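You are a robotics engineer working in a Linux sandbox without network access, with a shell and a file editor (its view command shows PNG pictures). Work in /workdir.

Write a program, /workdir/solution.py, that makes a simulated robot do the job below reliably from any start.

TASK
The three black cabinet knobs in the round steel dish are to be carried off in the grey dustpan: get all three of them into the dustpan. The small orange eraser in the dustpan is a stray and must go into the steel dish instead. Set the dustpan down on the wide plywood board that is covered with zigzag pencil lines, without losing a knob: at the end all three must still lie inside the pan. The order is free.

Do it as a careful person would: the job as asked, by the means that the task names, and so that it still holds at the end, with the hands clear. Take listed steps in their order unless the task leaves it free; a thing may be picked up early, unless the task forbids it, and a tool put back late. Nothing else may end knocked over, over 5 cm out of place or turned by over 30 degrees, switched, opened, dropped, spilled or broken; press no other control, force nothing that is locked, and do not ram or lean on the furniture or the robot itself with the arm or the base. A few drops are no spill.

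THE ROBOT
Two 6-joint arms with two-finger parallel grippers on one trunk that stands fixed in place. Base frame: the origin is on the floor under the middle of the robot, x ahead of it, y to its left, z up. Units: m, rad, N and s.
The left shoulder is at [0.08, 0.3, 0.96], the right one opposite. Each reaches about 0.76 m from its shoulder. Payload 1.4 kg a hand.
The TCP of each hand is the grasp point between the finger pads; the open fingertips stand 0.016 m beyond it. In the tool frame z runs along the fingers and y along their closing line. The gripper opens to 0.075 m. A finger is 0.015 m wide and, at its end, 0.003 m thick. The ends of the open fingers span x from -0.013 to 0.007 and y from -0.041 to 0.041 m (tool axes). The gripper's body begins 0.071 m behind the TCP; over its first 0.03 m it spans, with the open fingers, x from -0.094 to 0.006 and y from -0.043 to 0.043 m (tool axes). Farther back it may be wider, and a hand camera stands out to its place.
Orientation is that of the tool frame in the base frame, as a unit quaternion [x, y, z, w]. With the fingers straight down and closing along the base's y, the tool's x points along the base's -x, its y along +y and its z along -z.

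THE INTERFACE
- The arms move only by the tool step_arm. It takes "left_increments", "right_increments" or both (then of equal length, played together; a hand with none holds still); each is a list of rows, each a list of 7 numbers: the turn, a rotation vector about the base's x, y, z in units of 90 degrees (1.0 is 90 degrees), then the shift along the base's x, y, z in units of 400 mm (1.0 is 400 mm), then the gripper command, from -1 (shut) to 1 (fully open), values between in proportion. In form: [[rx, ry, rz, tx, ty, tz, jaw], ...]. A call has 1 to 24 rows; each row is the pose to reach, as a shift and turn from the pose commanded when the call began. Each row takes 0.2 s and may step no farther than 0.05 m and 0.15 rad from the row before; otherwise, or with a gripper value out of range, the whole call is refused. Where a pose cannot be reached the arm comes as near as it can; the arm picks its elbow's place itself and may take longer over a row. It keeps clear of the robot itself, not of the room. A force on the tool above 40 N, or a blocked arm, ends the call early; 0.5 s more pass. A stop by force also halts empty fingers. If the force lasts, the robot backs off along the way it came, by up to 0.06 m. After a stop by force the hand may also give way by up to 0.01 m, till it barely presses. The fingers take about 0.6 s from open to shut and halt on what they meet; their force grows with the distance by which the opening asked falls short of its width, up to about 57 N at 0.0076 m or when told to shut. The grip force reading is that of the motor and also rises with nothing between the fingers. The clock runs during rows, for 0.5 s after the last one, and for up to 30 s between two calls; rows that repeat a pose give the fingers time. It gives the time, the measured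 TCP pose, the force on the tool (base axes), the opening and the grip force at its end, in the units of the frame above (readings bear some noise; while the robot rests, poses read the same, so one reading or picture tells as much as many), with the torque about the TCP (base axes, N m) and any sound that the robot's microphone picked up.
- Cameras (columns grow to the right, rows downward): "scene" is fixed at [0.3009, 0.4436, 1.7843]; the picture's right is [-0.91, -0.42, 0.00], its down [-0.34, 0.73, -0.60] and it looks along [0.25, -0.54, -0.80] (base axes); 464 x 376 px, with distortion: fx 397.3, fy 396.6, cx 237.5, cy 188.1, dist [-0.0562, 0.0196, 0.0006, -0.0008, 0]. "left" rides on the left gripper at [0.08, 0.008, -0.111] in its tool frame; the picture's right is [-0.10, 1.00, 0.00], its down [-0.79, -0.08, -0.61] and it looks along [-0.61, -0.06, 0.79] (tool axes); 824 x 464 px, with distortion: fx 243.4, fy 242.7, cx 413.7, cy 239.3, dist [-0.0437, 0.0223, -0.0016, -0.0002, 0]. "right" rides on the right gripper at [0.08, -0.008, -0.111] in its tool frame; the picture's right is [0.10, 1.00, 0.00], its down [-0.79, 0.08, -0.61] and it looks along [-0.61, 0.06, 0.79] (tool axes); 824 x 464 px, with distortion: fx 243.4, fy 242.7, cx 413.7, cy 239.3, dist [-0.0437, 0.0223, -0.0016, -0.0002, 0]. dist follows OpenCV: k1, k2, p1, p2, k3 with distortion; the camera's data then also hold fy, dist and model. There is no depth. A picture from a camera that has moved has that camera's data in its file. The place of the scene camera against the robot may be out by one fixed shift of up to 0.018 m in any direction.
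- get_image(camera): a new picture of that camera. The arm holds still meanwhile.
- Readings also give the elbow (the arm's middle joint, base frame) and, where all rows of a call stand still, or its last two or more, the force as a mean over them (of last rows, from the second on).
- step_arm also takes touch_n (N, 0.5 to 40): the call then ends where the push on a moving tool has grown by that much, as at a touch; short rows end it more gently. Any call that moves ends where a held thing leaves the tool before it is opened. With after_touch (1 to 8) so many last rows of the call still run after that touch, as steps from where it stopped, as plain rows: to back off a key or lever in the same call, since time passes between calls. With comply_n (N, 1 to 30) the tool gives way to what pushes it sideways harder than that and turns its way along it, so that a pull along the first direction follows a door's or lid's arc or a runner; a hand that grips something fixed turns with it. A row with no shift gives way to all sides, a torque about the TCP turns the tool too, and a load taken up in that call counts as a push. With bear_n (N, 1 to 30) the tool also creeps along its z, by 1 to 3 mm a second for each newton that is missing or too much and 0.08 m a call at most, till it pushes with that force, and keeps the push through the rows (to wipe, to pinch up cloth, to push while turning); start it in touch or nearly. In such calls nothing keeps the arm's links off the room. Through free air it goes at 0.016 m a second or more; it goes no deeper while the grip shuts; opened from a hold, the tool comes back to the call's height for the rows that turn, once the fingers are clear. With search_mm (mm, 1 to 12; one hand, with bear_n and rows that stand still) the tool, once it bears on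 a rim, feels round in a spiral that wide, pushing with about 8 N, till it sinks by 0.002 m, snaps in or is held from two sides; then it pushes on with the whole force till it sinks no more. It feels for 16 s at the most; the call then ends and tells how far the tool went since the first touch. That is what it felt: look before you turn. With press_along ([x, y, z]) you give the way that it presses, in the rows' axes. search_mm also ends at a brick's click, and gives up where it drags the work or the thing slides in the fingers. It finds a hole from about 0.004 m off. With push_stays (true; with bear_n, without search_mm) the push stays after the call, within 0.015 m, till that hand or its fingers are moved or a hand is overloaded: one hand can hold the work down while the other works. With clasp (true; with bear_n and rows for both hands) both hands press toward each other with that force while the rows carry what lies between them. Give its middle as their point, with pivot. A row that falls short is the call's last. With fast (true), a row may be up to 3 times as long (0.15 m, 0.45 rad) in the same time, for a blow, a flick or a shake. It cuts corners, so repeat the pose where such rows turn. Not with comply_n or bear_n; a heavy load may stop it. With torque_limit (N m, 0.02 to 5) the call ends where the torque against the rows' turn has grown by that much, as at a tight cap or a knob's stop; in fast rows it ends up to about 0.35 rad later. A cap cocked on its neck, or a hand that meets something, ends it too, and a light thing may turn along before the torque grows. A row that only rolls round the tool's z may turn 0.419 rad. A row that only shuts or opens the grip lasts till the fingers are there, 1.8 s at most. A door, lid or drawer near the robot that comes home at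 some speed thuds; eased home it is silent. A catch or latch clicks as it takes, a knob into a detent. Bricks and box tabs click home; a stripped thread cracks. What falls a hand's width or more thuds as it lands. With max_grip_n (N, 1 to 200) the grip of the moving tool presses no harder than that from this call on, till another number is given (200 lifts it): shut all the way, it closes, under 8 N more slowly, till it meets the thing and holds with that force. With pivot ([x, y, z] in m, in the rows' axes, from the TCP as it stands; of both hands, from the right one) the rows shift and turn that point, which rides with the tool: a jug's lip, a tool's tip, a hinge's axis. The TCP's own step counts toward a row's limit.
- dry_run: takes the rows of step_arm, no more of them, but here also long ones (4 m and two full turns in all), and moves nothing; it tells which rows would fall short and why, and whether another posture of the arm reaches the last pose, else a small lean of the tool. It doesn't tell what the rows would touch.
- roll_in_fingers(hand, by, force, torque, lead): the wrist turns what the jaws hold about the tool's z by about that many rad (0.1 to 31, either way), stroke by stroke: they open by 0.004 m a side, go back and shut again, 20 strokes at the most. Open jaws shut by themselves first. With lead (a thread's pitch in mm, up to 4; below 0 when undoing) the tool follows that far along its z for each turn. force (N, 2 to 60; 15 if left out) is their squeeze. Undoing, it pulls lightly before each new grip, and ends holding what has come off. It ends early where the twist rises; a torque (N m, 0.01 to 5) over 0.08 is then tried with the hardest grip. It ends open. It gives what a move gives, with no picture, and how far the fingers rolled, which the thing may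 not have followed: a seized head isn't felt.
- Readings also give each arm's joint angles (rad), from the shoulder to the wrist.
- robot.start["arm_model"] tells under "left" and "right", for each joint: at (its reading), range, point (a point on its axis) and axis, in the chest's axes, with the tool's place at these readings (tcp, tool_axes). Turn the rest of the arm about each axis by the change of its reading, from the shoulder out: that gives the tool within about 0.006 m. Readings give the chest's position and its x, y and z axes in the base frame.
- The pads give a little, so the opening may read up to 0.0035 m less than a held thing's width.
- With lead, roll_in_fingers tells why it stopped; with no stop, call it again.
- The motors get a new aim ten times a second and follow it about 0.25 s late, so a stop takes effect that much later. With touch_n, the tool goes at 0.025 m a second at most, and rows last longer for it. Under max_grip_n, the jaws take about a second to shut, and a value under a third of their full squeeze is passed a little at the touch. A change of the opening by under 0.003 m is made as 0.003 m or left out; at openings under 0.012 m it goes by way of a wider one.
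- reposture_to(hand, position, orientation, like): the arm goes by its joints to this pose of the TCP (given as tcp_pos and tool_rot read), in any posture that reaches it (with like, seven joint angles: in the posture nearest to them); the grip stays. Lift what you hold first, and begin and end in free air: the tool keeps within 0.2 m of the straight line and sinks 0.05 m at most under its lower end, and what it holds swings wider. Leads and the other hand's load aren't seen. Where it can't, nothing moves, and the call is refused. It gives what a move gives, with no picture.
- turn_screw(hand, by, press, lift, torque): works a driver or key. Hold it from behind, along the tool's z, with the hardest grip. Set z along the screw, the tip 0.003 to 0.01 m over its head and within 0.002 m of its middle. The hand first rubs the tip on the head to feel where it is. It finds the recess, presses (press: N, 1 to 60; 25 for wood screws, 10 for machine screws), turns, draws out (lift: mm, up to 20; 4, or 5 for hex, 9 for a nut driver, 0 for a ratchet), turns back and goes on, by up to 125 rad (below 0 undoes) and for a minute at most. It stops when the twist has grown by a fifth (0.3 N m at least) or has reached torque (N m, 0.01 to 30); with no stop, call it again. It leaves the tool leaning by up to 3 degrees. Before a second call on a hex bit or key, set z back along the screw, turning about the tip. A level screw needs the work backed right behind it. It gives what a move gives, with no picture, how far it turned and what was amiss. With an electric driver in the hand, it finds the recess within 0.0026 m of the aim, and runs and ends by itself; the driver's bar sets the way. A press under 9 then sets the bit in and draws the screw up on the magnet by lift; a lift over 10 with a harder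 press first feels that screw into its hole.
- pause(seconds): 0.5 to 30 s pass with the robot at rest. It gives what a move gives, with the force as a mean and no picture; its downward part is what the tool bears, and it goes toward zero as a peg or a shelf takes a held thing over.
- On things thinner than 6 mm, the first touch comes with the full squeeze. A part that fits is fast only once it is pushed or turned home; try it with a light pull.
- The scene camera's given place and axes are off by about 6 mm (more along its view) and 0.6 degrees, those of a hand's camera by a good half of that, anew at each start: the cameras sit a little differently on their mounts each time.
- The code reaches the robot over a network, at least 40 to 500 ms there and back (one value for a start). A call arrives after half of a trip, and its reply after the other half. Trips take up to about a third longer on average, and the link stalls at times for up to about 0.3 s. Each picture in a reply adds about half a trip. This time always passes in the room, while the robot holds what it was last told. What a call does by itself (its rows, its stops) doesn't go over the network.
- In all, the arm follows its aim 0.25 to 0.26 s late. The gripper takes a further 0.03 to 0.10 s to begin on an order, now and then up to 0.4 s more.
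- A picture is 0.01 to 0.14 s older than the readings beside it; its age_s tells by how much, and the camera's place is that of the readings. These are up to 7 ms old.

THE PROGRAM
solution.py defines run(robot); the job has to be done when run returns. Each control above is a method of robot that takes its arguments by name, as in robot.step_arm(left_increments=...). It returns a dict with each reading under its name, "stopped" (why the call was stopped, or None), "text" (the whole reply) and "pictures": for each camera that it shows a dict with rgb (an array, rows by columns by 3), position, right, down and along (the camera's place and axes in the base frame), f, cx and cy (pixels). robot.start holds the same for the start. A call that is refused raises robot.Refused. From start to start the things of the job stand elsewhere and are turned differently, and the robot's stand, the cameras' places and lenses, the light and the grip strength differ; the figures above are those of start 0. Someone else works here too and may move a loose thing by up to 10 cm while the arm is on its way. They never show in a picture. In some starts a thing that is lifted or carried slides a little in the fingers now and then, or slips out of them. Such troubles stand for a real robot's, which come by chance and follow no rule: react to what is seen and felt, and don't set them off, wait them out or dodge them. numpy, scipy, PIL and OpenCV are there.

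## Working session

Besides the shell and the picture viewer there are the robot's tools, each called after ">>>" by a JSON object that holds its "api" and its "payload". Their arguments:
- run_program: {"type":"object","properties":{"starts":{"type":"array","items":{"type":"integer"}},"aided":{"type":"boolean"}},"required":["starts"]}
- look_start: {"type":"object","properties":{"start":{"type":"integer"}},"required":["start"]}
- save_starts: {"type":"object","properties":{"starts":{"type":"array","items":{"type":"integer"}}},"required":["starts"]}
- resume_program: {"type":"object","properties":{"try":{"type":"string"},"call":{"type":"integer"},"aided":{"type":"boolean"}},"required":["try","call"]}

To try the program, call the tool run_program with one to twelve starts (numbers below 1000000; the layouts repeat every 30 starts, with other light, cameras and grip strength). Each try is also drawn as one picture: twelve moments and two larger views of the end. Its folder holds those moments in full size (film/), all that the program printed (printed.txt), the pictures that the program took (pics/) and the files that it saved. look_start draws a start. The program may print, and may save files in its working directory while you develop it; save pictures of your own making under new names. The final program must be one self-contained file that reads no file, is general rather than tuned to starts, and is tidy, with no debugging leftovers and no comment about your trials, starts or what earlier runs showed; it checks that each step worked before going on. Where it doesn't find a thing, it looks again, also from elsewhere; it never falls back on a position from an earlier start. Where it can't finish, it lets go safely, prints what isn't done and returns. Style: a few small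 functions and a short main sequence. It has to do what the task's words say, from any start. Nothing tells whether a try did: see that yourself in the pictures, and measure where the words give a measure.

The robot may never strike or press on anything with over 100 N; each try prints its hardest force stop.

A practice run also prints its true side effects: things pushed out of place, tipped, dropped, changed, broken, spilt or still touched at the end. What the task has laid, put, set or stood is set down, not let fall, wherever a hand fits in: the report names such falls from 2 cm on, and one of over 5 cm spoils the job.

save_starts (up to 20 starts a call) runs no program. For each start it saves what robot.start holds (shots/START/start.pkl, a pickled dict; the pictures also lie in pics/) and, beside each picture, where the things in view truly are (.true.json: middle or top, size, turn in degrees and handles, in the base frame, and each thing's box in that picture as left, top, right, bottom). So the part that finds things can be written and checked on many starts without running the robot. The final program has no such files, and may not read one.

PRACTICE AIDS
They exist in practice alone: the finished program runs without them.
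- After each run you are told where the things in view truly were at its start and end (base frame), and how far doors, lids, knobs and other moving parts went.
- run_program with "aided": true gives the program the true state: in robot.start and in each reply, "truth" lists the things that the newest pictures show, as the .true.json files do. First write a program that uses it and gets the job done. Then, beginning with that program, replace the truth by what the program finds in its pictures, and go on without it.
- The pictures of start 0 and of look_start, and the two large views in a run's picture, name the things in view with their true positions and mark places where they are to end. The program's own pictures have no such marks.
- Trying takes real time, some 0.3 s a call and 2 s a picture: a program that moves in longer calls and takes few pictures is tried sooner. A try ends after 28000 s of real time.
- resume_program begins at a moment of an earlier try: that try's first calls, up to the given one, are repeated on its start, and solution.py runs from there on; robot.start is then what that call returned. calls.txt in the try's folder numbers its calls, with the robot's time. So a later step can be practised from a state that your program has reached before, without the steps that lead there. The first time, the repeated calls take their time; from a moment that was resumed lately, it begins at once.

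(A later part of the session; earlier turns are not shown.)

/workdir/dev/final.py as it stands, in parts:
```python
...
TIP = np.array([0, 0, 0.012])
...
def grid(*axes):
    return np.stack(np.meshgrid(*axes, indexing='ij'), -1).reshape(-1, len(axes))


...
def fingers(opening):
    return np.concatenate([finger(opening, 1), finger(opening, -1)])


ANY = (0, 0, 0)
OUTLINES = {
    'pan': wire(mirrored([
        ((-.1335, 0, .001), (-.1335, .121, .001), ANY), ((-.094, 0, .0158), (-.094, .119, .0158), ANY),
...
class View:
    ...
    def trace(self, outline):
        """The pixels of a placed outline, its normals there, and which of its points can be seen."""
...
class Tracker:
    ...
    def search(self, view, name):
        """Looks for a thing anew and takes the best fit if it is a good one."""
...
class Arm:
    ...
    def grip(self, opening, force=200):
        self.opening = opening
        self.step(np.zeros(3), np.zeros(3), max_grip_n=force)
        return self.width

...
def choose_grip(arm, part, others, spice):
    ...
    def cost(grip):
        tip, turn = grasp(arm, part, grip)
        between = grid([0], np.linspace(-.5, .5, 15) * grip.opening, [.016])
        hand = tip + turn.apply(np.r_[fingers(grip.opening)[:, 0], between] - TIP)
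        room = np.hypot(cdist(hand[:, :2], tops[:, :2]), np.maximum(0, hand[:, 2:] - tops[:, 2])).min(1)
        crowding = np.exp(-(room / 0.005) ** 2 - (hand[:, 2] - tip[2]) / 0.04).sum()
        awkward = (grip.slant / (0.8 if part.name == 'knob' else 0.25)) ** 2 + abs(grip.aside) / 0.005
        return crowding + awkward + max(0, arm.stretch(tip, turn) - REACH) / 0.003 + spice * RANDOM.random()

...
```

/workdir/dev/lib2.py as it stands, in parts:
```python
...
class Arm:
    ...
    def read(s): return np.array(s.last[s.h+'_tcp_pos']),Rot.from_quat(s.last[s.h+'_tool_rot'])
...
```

```bash
cd /workdir/dev && python - <<'EOF'
s=open('final.py').read()
s=s.replace('''        between = grid([0], np.linspace(-.5, .5, 15) * grip.opening, [.016])
        hand = tip + turn.apply(np.r_[fingers(grip.opening)[:, 0], between] - TIP)
''','''        between = grid([0], np.linspace(-.5, .5, 15) * grip.opening, [.016])
        hand = tip + turn.apply(np.r_[fingers(grip.opening)[:, 0], between, CAMERA_CASE] - TIP)
''')
s=s.replace("ANY = (0, 0, 0)\n","ANY = (0, 0, 0)\nCAMERA_CASE = grid([.1], np.linspace(-.03, .03, 9), [-.1, -.115, -.13])\n")
open('final.py','w').write(s)
EOF
python t13.py | grep -c .; cd .. && cat dev/final.py dev/wrap.py > solution.py
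cat > dev/sumr.py <<'EOF'
# summary of traces: python dev/sumr.py 008
import sys,glob,re
for d in sorted(glob.glob('/workdir/runs/%s_start*'%sys.argv[1]),key=lambda d:int(d.split('start')[1])):
    try: L=open(d+'/trace.txt').read().split('\n')
    except FileNotFoundError: continue
    low=[l.split('LOWERED')[1].strip() for l in L if 'LOWERED' in l]
    qs=[float(x) for l in L if 'LOOK' in l for x in re.findall(r'\((0\.\d+),',l)]
    print(d.split('/')[-1],'picks',sum('GRIP' in l for l in L),'lost',sum('-> None' in l for l in L),'minq',sorted(qs)[:3],'srch',[l.split()[1][0]+l.split()[2][0] for l in L if 'SEARCH' in l],'minq4',min(float(x) for l in L for x in re.findall(r'q4 (\d\.\d+)',l)))
    print('    lowered',' '.join(x.replace(' ','') for x in low))
    for l in L:
        if re.search(r"q4 \d\.\d+ +[^ ]",l) and "can't t" not in l: print('    !',l[:40],'...',l.split('q4')[1][:170])
EOF
```

```text
36
```

>>> {"api": "run_program", "payload": {"starts": [2,3,4,5,6,9,11,12,13,15,16,17], "aided": true}}

```text
start 2: the program ran to its end; ended at 187 s after 167 calls; force stops 0; side effects: none; picture: runs/008_start2/film.png
truly, at the start (base frame, m): cabinet knob middle [0.54, 0.265, 0.926], turned 0.0 degrees; dustpan middle [0.598, 0.03, 0.932], turned -180.0 degrees; cabinet knob middle [0.54, 0.215, 0.926], turned 0.0 degrees; eraser middle [0.6, 0.1, 0.909], turned 0.0 degrees; steel parts dish middle [0.565, 0.24, 0.921], turned 0.0 degrees; cabinet knob middle [0.59, 0.24, 0.926], turned 0.0 degrees; dustpan top [0.56, 0.03, 0.905], turned -180.0 degrees; penciled shelf panel middle [0.579, -0.333, 0.909], turned 88.0 degrees; second nail middle [0.798, -0.134, 0.958], slid to 0.0 (shut 0.0, open 0.026)
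truly, at the end (base frame, m): cabinet knob middle [0.552, -0.374, 0.934], turned -42.0 degrees; dustpan middle [0.599, -0.348, 0.95], turned 162.0 degrees; cabinet knob middle [0.592, -0.332, 0.934], turned -86.0 degrees; eraser middle [0.576, 0.237, 0.92], turned -5.0 degrees; steel parts dish middle [0.565, 0.24, 0.921], turned 0.0 degrees; cabinet knob middle [0.544, -0.336, 0.934], turned -48.0 degrees; dustpan top [0.563, -0.336, 0.923], turned 162.0 degrees; penciled shelf panel middle [0.579, -0.333, 0.909], turned 88.0 degrees; trim strip middle [0.795, -0.074, 0.941], turned -87.0 degrees; vise handle middle [0.417, 0.75, 0.946], turned to -0.0 degrees (shut 0.0, open 360.0); vise jaw middle [0.526, 0.75, 0.961], slid to 0.05 (shut 0.0, open 0.08); pine batten middle [0.807, -0.07, 0.919], turned -94.0 degrees
truly, parts that move: second nail slides from 0 (shut) to 26 (open) mm: 0 at the start, 0 to 0 on the way, 0 at the end; second cleat screw slides from 0 (shut) to 24 (open) mm: 0 at the start, 0 to 0 on the way, 0 at the end; first cleat screw slides from 0 (shut) to 24 (open) mm: 0 at the start, 0 to 0 on the way, 0 at the end; first nail slides from 0 (shut) to 26 (open) mm: 0 at the start, 0 to 0 on the way, 0 at the end; cordless drill chuck turns from 0 (shut) to 360 (open) degrees: 0 at the start, 0 to 0 on the way, 0 at the end; cordless drill trigger slides from 0 (shut) to 8 (open) mm: -0 at the start, -0 to -0 on the way, -0 at the end; vise handle turns from 0 (shut) to 360 (open) degrees: -0 at the start, -0 to -0 on the way, -0 at the end; vise jaw slides from 0 (shut) to 80 (open) mm: 50 at the start, 50 to 50 on the way, 50 at the end
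calls 167 real 304s unseen 10 searches 5 far 1

start 3: the program ran to its end; ended at 163 s after 139 calls; force stops 0; side effects: none; picture: runs/008_start3/film.png
truly, at the start (base frame, m): cabinet knob middle [0.59, 0.315, 0.926], turned 0.0 degrees; dustpan middle [0.648, 0.08, 0.932], turned -180.0 degrees; cabinet knob middle [0.59, 0.265, 0.926], turned 0.0 degrees; eraser middle [0.65, 0.15, 0.909], turned 0.0 degrees; steel parts dish middle [0.615, 0.29, 0.921], turned 0.0 degrees; cabinet knob middle [0.64, 0.29, 0.926], turned 0.0 degrees; dustpan top [0.61, 0.08, 0.905], turned -180.0 degrees; penciled shelf panel middle [0.634, -0.272, 0.909], turned 91.0 degrees
truly, at the end (base frame, m): cabinet knob middle [0.583, 0.324, 0.926], turned 15.0 degrees; dustpan middle [0.646, 0.079, 0.932], turned 180.0 degrees; cabinet knob middle [0.603, 0.077, 0.916], turned -35.0 degrees; eraser middle [0.649, 0.149, 0.909], turned 0.0 degrees; steel parts dish middle [0.615, 0.29, 0.921], turned 0.0 degrees; cabinet knob middle [0.579, 0.028, 0.916], turned -25.0 degrees; dustpan top [0.608, 0.079, 0.905], turned 180.0 degrees; penciled shelf panel middle [0.634, -0.272, 0.909], turned 91.0 degrees
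truly, parts that move: second cleat screw slides from 0 (shut) to 24 (open) mm: 0 at the start, 0 to 0 on the way, 0 at the end; first nail slides from 0 (shut) to 26 (open) mm: 0 at the start, 0 to 0 on the way, 0 at the end; cordless drill chuck turns from 0 (shut) to 360 (open) degrees: 0 at the start, 0 to 0 on the way, 0 at the end; first cleat screw slides from 0 (shut) to 24 (open) mm: 0 at the start, 0 to 0 on the way, 0 at the end; second nail slides from 0 (shut) to 26 (open) mm: 0 at the start, 0 to 0 on the way, 0 at the end
Not done: the small parts are not all in their places
calls 139 real 251s unseen 2 searches 2 far 0

start 4: the program ran to its end; ended at 204 s after 165 calls; force stops 0; side effects: none; picture: runs/008_start4/film.png
truly, at the start (base frame, m): cabinet knob middle [0.54, 0.265, 0.926], turned 0.0 degrees; dustpan middle [0.598, 0.03, 0.932], turned -180.0 degrees; cabinet knob middle [0.54, 0.215, 0.926], turned 0.0 degrees; eraser middle [0.6, 0.1, 0.909], turned 0.0 degrees; steel parts dish middle [0.565, 0.24, 0.921], turned 0.0 degrees; cabinet knob middle [0.59, 0.24, 0.926], turned 0.0 degrees; dustpan top [0.56, 0.03, 0.905], turned -180.0 degrees; penciled shelf panel middle [0.609, -0.281, 0.909], turned -88.0 degrees; second nail middle [0.798, -0.134, 0.958], slid to 0.0 (shut 0.0, open 0.026)
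truly, at the end (base frame, m): cabinet knob middle [0.576, -0.275, 0.934], turned 0.0 degrees; dustpan middle [0.63, -0.293, 0.95], turned 163.0 degrees; cabinet knob middle [0.627, -0.283, 0.934], turned -77.0 degrees; eraser middle [0.577, 0.236, 0.92], turned -7.0 degrees; steel parts dish middle [0.565, 0.24, 0.921], turned 0.0 degrees; cabinet knob middle [0.573, -0.33, 0.934], turned -43.0 degrees; dustpan top [0.594, -0.282, 0.923], turned 163.0 degrees; penciled shelf panel middle [0.609, -0.281, 0.909], turned -88.0 degrees; trim strip middle [0.795, -0.074, 0.941], turned -87.0 degrees; vise jaw middle [0.526, 0.75, 0.961], slid to 0.05 (shut 0.0, open 0.08); pine batten middle [0.807, -0.07, 0.919], turned -94.0 degrees
truly, parts that move: second nail slides from 0 (shut) to 26 (open) mm: 0 at the start, 0 to 0 on the way, 0 at the end; second cleat screw slides from 0 (shut) to 24 (open) mm: 0 at the start, 0 to 0 on the way, 0 at the end; first cleat screw slides from 0 (shut) to 24 (open) mm: 0 at the start, 0 to 0 on the way, 0 at the end; first nail slides from 0 (shut) to 26 (open) mm: 0 at the start, 0 to 0 on the way, 0 at the end; cordless drill chuck turns from 0 (shut) to 360 (open) degrees: 0 at the start, 0 to 0 on the way, 0 at the end; vise handle turns from 0 (shut) to 360 (open) degrees: -0 at the start, -0 to -0 on the way, -0 at the end; vise jaw slides from 0 (shut) to 80 (open) mm: 50 at the start, 50 to 50 on the way, 50 at the end
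calls 165 real 320s unseen 10 searches 4 far 1

start 5: the program ran to its end; ended at 217 s after 156 calls; force stops 0; side effects: none; picture: runs/008_start5/film.png
truly, at the start (base frame, m): cabinet knob middle [0.59, 0.315, 0.926], turned 0.0 degrees; dustpan middle [0.648, 0.08, 0.932], turned -180.0 degrees; cabinet knob middle [0.59, 0.265, 0.926], turned 0.0 degrees; eraser middle [0.65, 0.15, 0.909], turned 0.0 degrees; steel parts dish middle [0.615, 0.29, 0.921], turned 0.0 degrees; cabinet knob middle [0.64, 0.29, 0.926], turned 0.0 degrees; dustpan top [0.61, 0.08, 0.905], turned -180.0 degrees; penciled shelf panel middle [0.643, -0.218, 0.909], turned -85.0 degrees
truly, at the end (base frame, m): cabinet knob middle [0.594, 0.096, 0.916], turned 7.0 degrees; dustpan middle [0.647, 0.08, 0.932], turned 180.0 degrees; cabinet knob middle [0.579, 0.26, 0.926], turned -39.0 degrees; eraser middle [0.65, 0.15, 0.909], turned 0.0 degrees; steel parts dish middle [0.615, 0.29, 0.921], turned 0.0 degrees; cabinet knob middle [0.595, 0.035, 0.916], turned -43.0 degrees; dustpan top [0.609, 0.08, 0.905], turned 180.0 degrees; penciled shelf panel middle [0.643, -0.218, 0.909], turned -85.0 degrees; second cleat screw middle [0.862, 0.184, 0.945], slid to 0.0 (shut 0.0, open 0.024)
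truly, parts that move: second cleat screw slides from 0 (shut) to 24 (open) mm: 0 at the start, 0 to 0 on the way, 0 at the end; cordless drill chuck turns from 0 (shut) to 360 (open) degrees: 0 at the start, 0 to 0 on the way, 0 at the end; first cleat screw slides from 0 (shut) to 24 (open) mm: 0 at the start, 0 to 0 on the way, 0 at the end; first nail slides from 0 (shut) to 26 (open) mm: 0 at the start, 0 to 0 on the way, 0 at the end; second nail slides from 0 (shut) to 26 (open) mm: 0 at the start, 0 to 0 on the way, 0 at the end
Not done: the small parts are not all in their places
calls 156 real 314s unseen 2 searches 2 far 0

start 6: the program ran to its end; ended at 186 s after 168 calls; force stops 0; side effects: none; picture: runs/008_start6/film.png
truly, at the start (base frame, m): cabinet knob middle [0.54, 0.315, 0.926], turned 0.0 degrees; dustpan middle [0.598, 0.08, 0.932], turned -180.0 degrees; cabinet knob middle [0.54, 0.265, 0.926], turned 0.0 degrees; eraser middle [0.6, 0.15, 0.909], turned 0.0 degrees; steel parts dish middle [0.565, 0.29, 0.921], turned 0.0 degrees; cabinet knob middle [0.59, 0.29, 0.926], turned 0.0 degrees; dustpan top [0.56, 0.08, 0.905], turned -180.0 degrees; penciled shelf panel middle [0.605, -0.318, 0.909], turned -76.0 degrees; cleat middle [0.819, 0.253, 0.927], turned -95.0 degrees; first cleat screw middle [0.825, 0.323, 0.945], slid to 0.0 (shut 0.0, open 0.024); second cleat screw middle [0.812, 0.184, 0.945], slid to 0.0 (shut 0.0, open 0.024); shelf end middle [0.844, 0.26, 0.909], turned -84.0 degrees
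truly, at the end (base frame, m): cabinet knob middle [0.576, -0.313, 0.934], turned 0.0 degrees; dustpan middle [0.628, -0.331, 0.95], turned 163.0 degrees; cabinet knob middle [0.627, -0.328, 0.934], turned -71.0 degrees; eraser middle [0.578, 0.289, 0.92], turned -1.0 degrees; steel parts dish middle [0.565, 0.29, 0.921], turned 0.0 degrees; cabinet knob middle [0.601, -0.386, 0.934], turned -44.0 degrees; dustpan top [0.592, -0.32, 0.923], turned 163.0 degrees; penciled shelf panel middle [0.605, -0.318, 0.909], turned -76.0 degrees; second nail middle [0.798, -0.084, 0.958], slid to 0.0 (shut 0.0, open 0.026); trim strip middle [0.795, -0.024, 0.941], turned -87.0 degrees; first cleat screw middle [0.825, 0.323, 0.945], slid to 0.0 (shut 0.0, open 0.024)
truly, parts that move: first cleat screw slides from 0 (shut) to 24 (open) mm: 0 at the start, 0 to 0 on the way, 0 at the end; second cleat screw slides from 0 (shut) to 24 (open) mm: 0 at the start, 0 to 0 on the way, 0 at the end; first nail slides from 0 (shut) to 26 (open) mm: 0 at the start, 0 to 0 on the way, 0 at the end; second nail slides from 0 (shut) to 26 (open) mm: 0 at the start, 0 to 0 on the way, 0 at the end; cordless drill chuck turns from 0 (shut) to 360 (open) degrees: 0 at the start, 0 to 0 on the way, 0 at the end
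calls 168 real 304s unseen 10 searches 4 far 0

start 9: the program ran to its end; ended at 197 s after 147 calls; force stops 0; side effects: eraser on the floor; knob on the floor; knob on the floor; knob on the floor; knob was dropped, not set down; picture: runs/008_start9/film.png
truly, at the start (base frame, m): cabinet knob middle [0.54, 0.265, 0.926], turned 0.0 degrees; dustpan middle [0.598, 0.03, 0.932], turned -180.0 degrees; cabinet knob middle [0.54, 0.215, 0.926], turned 0.0 degrees; eraser middle [0.6, 0.1, 0.909], turned 0.0 degrees; steel parts dish middle [0.565, 0.24, 0.921], turned 0.0 degrees; cabinet knob middle [0.59, 0.24, 0.926], turned 0.0 degrees; dustpan top [0.56, 0.03, 0.905], turned -180.0 degrees; penciled shelf panel middle [0.587, -0.326, 0.909], turned 90.0 degrees; second nail middle [0.798, -0.134, 0.958], slid to 0.0 (shut 0.0, open 0.026)
truly, at the end (base frame, m): eraser middle [0.514, 0.28, 0.011], turned 168.0 degrees; steel parts dish middle [0.564, 0.272, 0.921], turned 11.0 degrees; cabinet knob middle [0.614, 0.848, 0.012], turned -84.0 degrees; penciled shelf panel middle [0.587, -0.326, 0.909], turned 90.0 degrees; trim strip middle [0.795, -0.074, 0.941], turned -87.0 degrees; pine batten middle [0.807, -0.07, 0.919], turned -94.0 degrees; first cleat screw middle [0.825, 0.273, 0.945], slid to 0.0 (shut 0.0, open 0.024)
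truly, parts that move: second nail slides from 0 (shut) to 26 (open) mm: 0 at the start, 0 to 0 on the way, 0 at the end; second cleat screw slides from 0 (shut) to 24 (open) mm: 0 at the start, 0 to 0 on the way, 0 at the end; first cleat screw slides from 0 (shut) to 24 (open) mm: 0 at the start, 0 to 0 on the way, 0 at the end; first nail slides from 0 (shut) to 26 (open) mm: 0 at the start, 0 to 0 on the way, 0 at the end; cordless drill chuck turns from 0 (shut) to 360 (open) degrees: 0 at the start, 0 to 0 on the way, 0 at the end; cordless drill trigger slides from 0 (shut) to 8 (open) mm: -0 at the start, -0 to -0 on the way, -0 at the end; vise jaw slides from 0 (shut) to 80 (open) mm: 50 at the start, 50 to 50 on the way, 50 at the end
The knob slipped out of the fingers.
The knob slipped out of the fingers.
Not done: cannot find the pan
calls 147 real 317s unseen 10 searches 7 far 4

start 11: the program ran to its end; ended at 207 s after 182 calls; force stops 0; side effects: none; picture: runs/008_start11/film.png
truly, at the start (base frame, m): cabinet knob middle [0.54, 0.215, 0.926], turned 0.0 degrees; dustpan middle [0.598, -0.02, 0.932], turned -180.0 degrees; cabinet knob middle [0.54, 0.165, 0.926], turned 0.0 degrees; eraser middle [0.6, 0.05, 0.909], turned 0.0 degrees; steel parts dish middle [0.565, 0.19, 0.921], turned 0.0 degrees; cabinet knob middle [0.59, 0.19, 0.926], turned 0.0 degrees; dustpan top [0.56, -0.02, 0.905], turned -180.0 degrees; penciled shelf panel middle [0.584, -0.379, 0.909], turned 74.0 degrees; vise handle middle [0.417, 0.7, 0.946], turned to -0.0 degrees (shut 0.0, open 360.0); second nail middle [0.798, -0.184, 0.958], slid to 0.0 (shut 0.0, open 0.026); vise jaw middle [0.526, 0.7, 0.961], slid to 0.05 (shut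 0.0, open 0.08); trim strip middle [0.795, -0.124, 0.941], turned -87.0 degrees; first cleat screw middle [0.825, 0.223, 0.945], slid to 0.0 (shut 0.0, open 0.024); pine batten middle [0.807, -0.12, 0.919], turned -94.0 degrees; cleat middle [0.819, 0.153, 0.927], turned -95.0 degrees
truly, at the end (base frame, m): cabinet knob middle [0.562, -0.378, 0.934], turned -6.0 degrees; dustpan middle [0.605, -0.393, 0.95], turned 162.0 degrees; cabinet knob middle [0.519, -0.406, 0.935], turned -83.0 degrees; eraser middle [0.579, 0.185, 0.92], turned -11.0 degrees; steel parts dish middle [0.565, 0.19, 0.921], turned 0.0 degrees; cabinet knob middle [0.544, -0.331, 0.935], turned -38.0 degrees; dustpan top [0.569, -0.381, 0.923], turned 162.0 degrees; penciled shelf panel middle [0.584, -0.379, 0.909], turned 74.0 degrees; vise handle middle [0.417, 0.7, 0.946], turned to -0.0 degrees (shut 0.0, open 360.0); vise jaw middle [0.526, 0.7, 0.961], slid to 0.05 (shut 0.0, open 0.08); trim strip middle [0.795, -0.124, 0.941], turned -87.0 degrees; pine batten middle [0.807, -0.12, 0.919], turned -94.0 degrees; cordless drill chuck middle [0.848, 0.46, 1.102], turned to 0.0 degrees (shut 0.0, open 360.0)
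truly, parts that move: vise handle turns from 0 (shut) to 360 (open) degrees: -0 at the start, -0 to -0 on the way, -0 at the end; second nail slides from 0 (shut) to 26 (open) mm: 0 at the start, 0 to 0 on the way, 0 at the end; vise jaw slides from 0 (shut) to 80 (open) mm: 50 at the start, 50 to 50 on the way, 50 at the end; first cleat screw slides from 0 (shut) to 24 (open) mm: 0 at the start, 0 to 0 on the way, 0 at the end; second cleat screw slides from 0 (shut) to 24 (open) mm: 0 at the start, 0 to 0 on the way, 0 at the end; first nail slides from 0 (shut) to 26 (open) mm: 0 at the start, 0 to 0 on the way, 0 at the end; cordless drill chuck turns from 0 (shut) to 360 (open) degrees: 0 at the start, 0 to 0 on the way, 0 at the end; cordless drill trigger slides from 0 (shut) to 8 (open) mm: -0 at the start, -0 to -0 on the way, -0 at the end
The knob slipped out of the fingers.
calls 182 real 334s unseen 10 searches 4 far 1

start 12: the program ran to its end; ended at 231 s after 200 calls; force stops 0; side effects: none; picture: runs/008_start12/film.png
truly, at the start (base frame, m): cabinet knob middle [0.54, 0.265, 0.926], turned 0.0 degrees; dustpan middle [0.598, 0.03, 0.932], turned -180.0 degrees; cabinet knob middle [0.54, 0.215, 0.926], turned 0.0 degrees; eraser middle [0.6, 0.1, 0.909], turned 0.0 degrees; steel parts dish middle [0.565, 0.24, 0.921], turned 0.0 degrees; cabinet knob middle [0.59, 0.24, 0.926], turned 0.0 degrees; dustpan top [0.56, 0.03, 0.905], turned -180.0 degrees; penciled shelf panel middle [0.58, -0.299, 0.909], turned -86.0 degrees; second nail middle [0.798, -0.134, 0.958], slid to 0.0 (shut 0.0, open 0.026)
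truly, at the end (base frame, m): cabinet knob middle [0.564, -0.294, 0.934], turned -10.0 degrees; dustpan middle [0.602, -0.312, 0.95], turned 161.0 degrees; cabinet knob middle [0.609, -0.294, 0.934], turned -85.0 degrees; eraser middle [0.573, 0.24, 0.92], turned -6.0 degrees; steel parts dish middle [0.565, 0.24, 0.921], turned 0.0 degrees; cabinet knob middle [0.535, -0.341, 0.934], turned -46.0 degrees; dustpan top [0.566, -0.3, 0.923], turned 161.0 degrees; penciled shelf panel middle [0.58, -0.299, 0.909], turned -86.0 degrees; trim strip middle [0.795, -0.074, 0.941], turned -87.0 degrees; pine batten middle [0.807, -0.07, 0.919], turned -94.0 degrees; vise jaw middle [0.526, 0.75, 0.961], slid to 0.05 (shut 0.0, open 0.08); first cleat screw middle [0.825, 0.273, 0.945], slid to 0.0 (shut 0.0, open 0.024)
truly, parts that move: second nail slides from 0 (shut) to 26 (open) mm: 0 at the start, 0 to 0 on the way, 0 at the end; second cleat screw slides from 0 (shut) to 24 (open) mm: 0 at the start, 0 to 0 on the way, 0 at the end; first cleat screw slides from 0 (shut) to 24 (open) mm: 0 at the start, 0 to 0 on the way, 0 at the end; first nail slides from 0 (shut) to 26 (open) mm: 0 at the start, 0 to 0 on the way, 0 at the end; cordless drill chuck turns from 0 (shut) to 360 (open) degrees: 0 at the start, 0 to 0 on the way, 0 at the end; vise jaw slides from 0 (shut) to 80 (open) mm: 50 at the start, 50 to 50 on the way, 50 at the end
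The pan slipped out of the fingers.
calls 200 real 357s unseen 13 searches 4 far 0

start 13: the program ran to its end; ended at 227 s after 196 calls; force stops 0; side effects: none; picture: runs/008_start13/film.png
truly, at the start (base frame, m): cabinet knob middle [0.54, 0.265, 0.926], turned 0.0 degrees; dustpan middle [0.598, 0.03, 0.932], turned -180.0 degrees; cabinet knob middle [0.54, 0.215, 0.926], turned 0.0 degrees; eraser middle [0.6, 0.1, 0.909], turned 0.0 degrees; steel parts dish middle [0.565, 0.24, 0.921], turned 0.0 degrees; cabinet knob middle [0.59, 0.24, 0.926], turned 0.0 degrees; dustpan top [0.56, 0.03, 0.905], turned -180.0 degrees; penciled shelf panel middle [0.61, -0.276, 0.909], turned -87.0 degrees; second nail middle [0.798, -0.134, 0.958], slid to 0.0 (shut 0.0, open 0.026)
truly, at the end (base frame, m): cabinet knob middle [0.592, -0.316, 0.934], turned -20.0 degrees; dustpan middle [0.628, -0.288, 0.95], turned 162.0 degrees; cabinet knob middle [0.633, -0.278, 0.934], turned -17.0 degrees; eraser middle [0.578, 0.236, 0.92], turned -7.0 degrees; steel parts dish middle [0.565, 0.24, 0.921], turned 0.0 degrees; cabinet knob middle [0.581, -0.267, 0.934], turned -47.0 degrees; dustpan top [0.592, -0.276, 0.923], turned 162.0 degrees; penciled shelf panel middle [0.61, -0.276, 0.909], turned -87.0 degrees; trim strip middle [0.795, -0.074, 0.941], turned -87.0 degrees; vise handle middle [0.417, 0.75, 0.946], turned to -0.0 degrees (shut 0.0, open 360.0); pine batten middle [0.807, -0.07, 0.919], turned -94.0 degrees; vise jaw middle [0.526, 0.75, 0.961], slid to 0.05 (shut 0.0, open 0.08)
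truly, parts that move: second nail slides from 0 (shut) to 26 (open) mm: 0 at the start, 0 to 0 on the way, 0 at the end; second cleat screw slides from 0 (shut) to 24 (open) mm: 0 at the start, 0 to 0 on the way, 0 at the end; first cleat screw slides from 0 (shut) to 24 (open) mm: 0 at the start, 0 to 0 on the way, 0 at the end; first nail slides from 0 (shut) to 26 (open) mm: 0 at the start, 0 to 0 on the way, 0 at the end; cordless drill chuck turns from 0 (shut) to 360 (open) degrees: 0 at the start, 0 to 0 on the way, 0 at the end; cordless drill trigger slides from 0 (shut) to 8 (open) mm: -0 at the start, -0 to -0 on the way, -0 at the end; vise handle turns from 0 (shut) to 360 (open) degrees: -0 at the start, -0 to -0 on the way, -0 at the end; vise jaw slides from 0 (shut) to 80 (open) mm: 50 at the start, 50 to 50 on the way, 50 at the end
calls 196 real 349s unseen 10 searches 4 far 1

start 15: the program ran to its end; ended at 444 s after 382 calls; force stops 0; side effects: none; picture: runs/008_start15/film.png
truly, at the start (base frame, m): cabinet knob middle [0.54, 0.215, 0.926], turned 0.0 degrees; dustpan middle [0.598, -0.02, 0.932], turned -180.0 degrees; cabinet knob middle [0.54, 0.165, 0.926], turned 0.0 degrees; eraser middle [0.6, 0.05, 0.909], turned 0.0 degrees; steel parts dish middle [0.565, 0.19, 0.921], turned 0.0 degrees; cabinet knob middle [0.59, 0.19, 0.926], turned 0.0 degrees; dustpan top [0.56, -0.02, 0.905], turned -180.0 degrees; penciled shelf panel middle [0.684, -0.413, 0.909], turned 2.0 degrees; vise handle middle [0.417, 0.7, 0.946], turned to -0.0 degrees (shut 0.0, open 360.0); second nail middle [0.798, -0.184, 0.958], slid to 0.0 (shut 0.0, open 0.026); vise jaw middle [0.526, 0.7, 0.961], slid to 0.05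 (shut 0.0, open 0.08); first cleat screw middle [0.825, 0.223, 0.945], slid to 0.0 (shut 0.0, open 0.024); trim strip middle [0.795, -0.124, 0.941], turned -87.0 degrees; cleat middle [0.819, 0.153, 0.927], turned -95.0 degrees; pine batten middle [0.807, -0.12, 0.919], turned -94.0 degrees
truly, at the end (base frame, m): cabinet knob middle [0.593, -0.42, 0.934], turned -10.0 degrees; dustpan middle [0.653, -0.404, 0.95], turned 162.0 degrees; cabinet knob middle [0.631, -0.381, 0.934], turned -80.0 degrees; eraser middle [0.578, 0.187, 0.92], turned -11.0 degrees; steel parts dish middle [0.565, 0.19, 0.921], turned 0.0 degrees; cabinet knob middle [0.589, -0.34, 0.935], turned -41.0 degrees; dustpan top [0.617, -0.393, 0.923], turned 162.0 degrees; penciled shelf panel middle [0.684, -0.413, 0.909], turned 2.0 degrees; vise handle middle [0.417, 0.7, 0.946], turned to -0.0 degrees (shut 0.0, open 360.0); vise jaw middle [0.526, 0.7, 0.961], slid to 0.05 (shut 0.0, open 0.08); trim strip middle [0.795, -0.124, 0.941], turned -87.0 degrees; pine batten middle [0.807, -0.12, 0.919], turned -94.0 degrees; cordless drill chuck middle [0.848, 0.46, 1.102], turned to 0.0 degrees (shut 0.0, open 360.0)
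truly, parts that move: vise handle turns from 0 (shut) to 360 (open) degrees: -0 at the start, -0 to -0 on the way, -0 at the end; second nail slides from 0 (shut) to 26 (open) mm: 0 at the start, 0 to 0 on the way, 0 at the end; vise jaw slides from 0 (shut) to 80 (open) mm: 50 at the start, 50 to 50 on the way, 50 at the end; first cleat screw slides from 0 (shut) to 24 (open) mm: 0 at the start, 0 to 0 on the way, 0 at the end; second cleat screw slides from 0 (shut) to 24 (open) mm: 0 at the start, 0 to 0 on the way, 0 at the end; first nail slides from 0 (shut) to 26 (open) mm: 0 at the start, 0 to 0 on the way, 0 at the end; cordless drill chuck turns from 0 (shut) to 360 (open) degrees: 0 at the start, 0 to 0 on the way, 0 at the end; cordless drill trigger slides from 0 (shut) to 8 (open) mm: -0 at the start, -0 to -0 on the way, -0 at the end
The knob slipped out of the fingers.
The knob slipped out of the fingers.
calls 382 real 699s unseen 48 searches 6 far 7

start 16: the program ran to its end; ended at 207 s after 157 calls; force stops 0; side effects: none; picture: runs/008_start16/film.png
truly, at the start (base frame, m): cabinet knob middle [0.54, 0.215, 0.926], turned 0.0 degrees; dustpan middle [0.598, -0.02, 0.932], turned -180.0 degrees; cabinet knob middle [0.54, 0.165, 0.926], turned 0.0 degrees; eraser middle [0.6, 0.05, 0.909], turned 0.0 degrees; steel parts dish middle [0.565, 0.19, 0.921], turned 0.0 degrees; cabinet knob middle [0.59, 0.19, 0.926], turned 0.0 degrees; dustpan top [0.56, -0.02, 0.905], turned -180.0 degrees; penciled shelf panel middle [0.569, -0.368, 0.909], turned 97.0 degrees; vise jaw middle [0.526, 0.7, 0.961], slid to 0.05 (shut 0.0, open 0.08); first cleat screw middle [0.825, 0.223, 0.945], slid to 0.0 (shut 0.0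, open 0.024); cleat middle [0.819, 0.153, 0.927], turned -95.0 degrees
truly, at the end (base frame, m): cabinet knob middle [0.562, -0.36, 0.934], turned -4.0 degrees; dustpan middle [0.59, -0.381, 0.95], turned 163.0 degrees; cabinet knob middle [0.517, -0.391, 0.934], turned -44.0 degrees; eraser middle [0.576, 0.187, 0.92], turned -11.0 degrees; steel parts dish middle [0.565, 0.19, 0.921], turned 0.0 degrees; cabinet knob middle [0.579, -0.348, 0.934], turned -162.0 degrees; dustpan top [0.553, -0.37, 0.923], turned 163.0 degrees; penciled shelf panel middle [0.569, -0.368, 0.909], turned 97.0 degrees; trim strip middle [0.795, -0.124, 0.941], turned -87.0 degrees; vise handle middle [0.417, 0.7, 0.946], turned to -0.0 degrees (shut 0.0, open 360.0); pine batten middle [0.807, -0.12, 0.919], turned -94.0 degrees; vise jaw middle [0.526, 0.7, 0.961], slid to 0.05 (shut 0.0, open 0.08); second cleat screw middle [0.812, 0.084, 0.945], slid to 0.0 (shut 0.0, open 0.024); cordless drill chuck middle [0.848, 0.46, 1.102], turned to 0.0 degrees (shut 0.0, open 360.0)
truly, parts that move: vise jaw slides from 0 (shut) to 80 (open) mm: 50 at the start, 50 to 50 on the way, 50 at the end; first cleat screw slides from 0 (shut) to 24 (open) mm: 0 at the start, 0 to 0 on the way, 0 at the end; second cleat screw slides from 0 (shut) to 24 (open) mm: 0 at the start, 0 to 0 on the way, 0 at the end; first nail slides from 0 (shut) to 26 (open) mm: 0 at the start, 0 to 0 on the way, 0 at the end; second nail slides from 0 (shut) to 26 (open) mm: 0 at the start, 0 to 0 on the way, 0 at the end; cordless drill chuck turns from 0 (shut) to 360 (open) degrees: 0 at the start, 0 to 0 on the way, 0 at the end; vise handle turns from 0 (shut) to 360 (open) degrees: -0 at the start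, -0 to -0 on the way, -0 at the end
The knob slipped out of the fingers.
calls 157 real 323s unseen 10 searches 4 far 1

start 17: the program ran to its end; ended at 265 s after 229 calls; force stops 0; side effects: none; picture: runs/008_start17/film.png
truly, at the start (base frame, m): cabinet knob middle [0.54, 0.265, 0.926], turned 0.0 degrees; dustpan middle [0.598, 0.03, 0.932], turned -180.0 degrees; cabinet knob middle [0.54, 0.215, 0.926], turned 0.0 degrees; eraser middle [0.6, 0.1, 0.909], turned 0.0 degrees; steel parts dish middle [0.565, 0.24, 0.921], turned 0.0 degrees; cabinet knob middle [0.59, 0.24, 0.926], turned 0.0 degrees; dustpan top [0.56, 0.03, 0.905], turned -180.0 degrees; penciled shelf panel middle [0.627, -0.342, 0.909], turned -88.0 degrees; second nail middle [0.798, -0.134, 0.958], slid to 0.0 (shut 0.0, open 0.026)
truly, at the end (base frame, m): cabinet knob middle [0.604, -0.37, 0.934], turned 91.0 degrees; dustpan middle [0.645, -0.354, 0.95], turned 162.0 degrees; cabinet knob middle [0.626, -0.34, 0.934], turned -8.0 degrees; eraser middle [0.577, 0.237, 0.92], turned -8.0 degrees; steel parts dish middle [0.565, 0.24, 0.921], turned 0.0 degrees; cabinet knob middle [0.583, -0.365, 0.934], turned -35.0 degrees; dustpan top [0.609, -0.342, 0.923], turned 162.0 degrees; penciled shelf panel middle [0.627, -0.342, 0.909], turned -88.0 degrees; vise handle middle [0.417, 0.75, 0.946], turned to -0.0 degrees (shut 0.0, open 360.0); vise jaw middle [0.526, 0.75, 0.961], slid to 0.05 (shut 0.0, open 0.08); trim strip middle [0.795, -0.074, 0.941], turned -87.0 degrees
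truly, parts that move: second nail slides from 0 (shut) to 26 (open) mm: 0 at the start, 0 to 0 on the way, 0 at the end; cordless drill chuck turns from 0 (shut) to 360 (open) degrees: 0 at the start, 0 to 0 on the way, 0 at the end; first cleat screw slides from 0 (shut) to 24 (open) mm: 0 at the start, 0 to 0 on the way, 0 at the end; vise jaw slides from 0 (shut) to 80 (open) mm: 50 at the start, 50 to 50 on the way, 50 at the end; vise handle turns from 0 (shut) to 360 (open) degrees: -0 at the start, -0 to -0 on the way, -0 at the end; second cleat screw slides from 0 (shut) to 24 (open) mm: 0 at the start, 0 to 0 on the way, 0 at the end; cordless drill trigger slides from 0 (shut) to 8 (open) mm: -0 at the start, -0 to -0 on the way, -0 at the end; first nail slides from 0 (shut) to 26 (open) mm: 0 at the start, 0 to 0 on the way, 0 at the end
The knob slipped out of the fingers.
Not done: only 2 of the 3 knobs were seen in the dustpan.
calls 229 real 425s unseen 14 searches 4 far 6
```

```bash
cd /workdir; cat > dev/tr.sh <<'EOF'
#!/bin/bash
# tr.sh RUN FROM TO : trace between calls
awk -v a=$2 -v b=$3 '{ if ($1 ~ /^[0-9]+$/) c=$1; if (c>=a && c<=b) print }' /workdir/runs/$1/trace.txt | sed 's/approach/app/;s/go_to_lookout/lookout/;s/left hand out of reach, approached as far as the arm can//;s/, /,/g;s/np.float64//g' | cut -c1-${4:-185}
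EOF
chmod +x dev/tr.sh; grep -n "GRIP\|SEARCH" runs/008_start9/trace.txt | cut -c1-150; grep -n -B1 "TRUE.*\(pan\|dish\)" runs/008_start9/trace.txt | cut -c1-200 | head -30
```

```text
8:      SEARCH pan True pan [565, 37, 900] y0 t0
9:      SEARCH dish True dish [571, 248, 900] y1 t0 pan [565, 37, 900] y0 t0
14:      GRIP knob [543, 271, 914] [-0.6    0.     0.044] others [('e', [596, 107]), ('k', [544, 220]), ('k', [596, 246])]
39:      GRIP knob [518, 171, 900] [ 0.15  -0.003  0.044] others [('k', [545, 216]), ('e', [594, 101]), ('k', [596, 240])]
59:      SEARCH dish True dish [575, 253, 900] y0 t0 pan [560, 33, 900] y0 t0
64:      GRIP knob [522, 175, 900] [-1.2    0.     0.044] others [('e', [595, 105]), ('k', [554, 228]), ('k', [598, 254])]
74:      GRIP knob [599, 250, 914] [-0.3    0.     0.044] others [('e', [593, 102]), ('k', [554, 223]), ('k', [521, 171])]
119:      GRIP knob [521, 170, 900] [1.2   0.    0.044] others [('k', [582, 33]), ('e', [593, 101]), ('k', [554, 221])]
129:      GRIP knob [521, 171, 900] [ 0.45  -0.003  0.044] others [('k', [582, 34]), ('e', [593, 102]), ('k', [554, 222])]
152:      GRIP knob [520, 171, 900] [1.2   0.    0.044] others [('k', [581, 34]), ('e', [592, 103]), ('k', [555, 227])]
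162:      GRIP knob [556, 227, 914] [0.6   0.003 0.044] others [('k', [581, 34]), ('e', [593, 103]), ('k', [520, 172])]
199:      GRIP knob [520, 172, 900] [ 0.3   -0.003  0.044] others [('k', [582, 35]), ('e', [594, 104]), ('k', [564, -18])]
223:      SEARCH pan False dish [575, 251, 900] y-2 t0 pan? [560, 34, 900] y0 t0
227:      SEARCH pan False dish [574, 251, 900] y-2 t0 pan? [560, 34, 900] y0 t0
231:      SEARCH pan False dish [574, 251, 900] y-2 t0 pan? [560, 34, 900] y0 t0
234:      SEARCH pan False dish [574, 251, 900] y-2 t0 pan? [560, 34, 900] y0 t0
1:      TRUE knob [540, 265, 926] y0 t0; knob [540, 215, 926] y0 t0; knob [590, 240, 926] y0 t0; pan [598, 30, 932] y-180 t0; eraser [600, 100, 909] y0 t0; dish [565, 240, 921] y0 t0; board [587, -326
--
51-      LOWERED [9, -11, 13]
52:      TRUE knob [511, 168, 912] y-27 t0; knob [544, 219, 926] y24 t0; knob [578, 256, 927] y23 t0; dish [557, 251, 921] y24 t0
--
57-38    LOOK [{'D': (0.55, 48), 'P': (0.88, 174)}, {'P': (0.82, 174)}] err [8, -9, 1] [1, -35, -13] dish? [571, 242, 900] y2 t0 pan [561, 33, 900] y0 t0 5.1s
58:      TRUE knob [508, 187, 912] y-40 t0; knob [544, 239, 926] y8 t0; knob [586, 265, 926] y7 t0; pan [587, 48, 932] y179 t0; eraser [591, 116, 909] y-1 t0; dish [564, 266, 921] y7 t0
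--
113-75    LOOK [{'D': (0.88, 48), 'P': (0.91, 175)}] err [5, -19, -6] [8, -43, -11] dish [575, 250, 900] y0 t0 pan [561, 34, 900] y-1 t0 2.7s
114:      TRUE knob [508, 188, 912] y-39 t0; knob [571, 50, 916] y2 t0; pan [588, 49, 932] y179 t0; eraser [592, 117, 909] y-1 t0
--
140-      LOWERED [2, -4, 10]
141:      TRUE knob [546, 242, 926] y10 t0; dish [564, 268, 921] y10 t0
--
146-93    LOOK [{'D': (0.91, 48), 'P': (0.91, 175)}] err [6, -22, 0] [13, -35, -7] dish [576, 250, 900] y-2 t0 pan [560, 34, 900] y0 t0 1.6s
147:      TRUE knob [509, 190, 912] y-40 t0; knob [545, 244, 926] y8 t0; knob [571, 52, 916] y2 t0; pan [588, 50, 932] y179 t0; eraser [592, 119, 909] y-1 t0; dish [564, 269, 921] y8 t0
--
193-123    LOOK [{'D': (0.92, 48), 'P': (0.91, 177)}] err [3, -23, -3] [12, -42, -5] dish [574, 250, 900] y-1 t0 pan [561, 35, 900] y0 t0 1.6s
194:      TRUE knob [553, 0, 916] y-49 t0; pan [589, 51, 932] y179 t0; eraser [592, 120, 909] y-1 t0
--
211-      LOWERED [2, -2, 7]
212:      TRUE knob [509, 189, 913] y-41 t0; knob [554, -1, 916] y-49 t0; knob [571, 51, 916] y2 t0; pan [589, 50, 932] y179 t0; dish [565, 271, 921] y10 t0
--
218-139    LOOK [{'D': (0.95, 19), 'P': (0.38, 128)}, {'D': (0.96, 19)}] err [6, -25, 2] [8, -31, -3] dish [575, 251, 900] y-2 t0 pan? [560, 34, 900] y0 t0 3.2s
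219:      TRUE knob [502, 68, 988] y-89 t16; knob [524, -97, 942] y-20 t30; knob [499, -145, 943] y-76 t30; pan [510, -89, 969] y152 t29; eraser [541, -28, 941] y-28 t30; dish [564, 272, 921] y11 t0
--
221-141    LOOK [{'D': (0.92, 37), 'P': (0.38, 149)}, {'D': (0.92, 37)}] err [6, -25, 3] [13, -32, -2] dish [575, 251, 900] y-2 t0 pan? [560, 34, 900] y0 t0 3.5s
222:      TRUE knob [1, 1182, 34] y-19 t50; knob [-143, 1213, 72] y-101 t47; knob [659, 799, 19] y143 t140; pan [256, 330, 32] y84 t0; eraser [514, 280, 11] y168 t90
```

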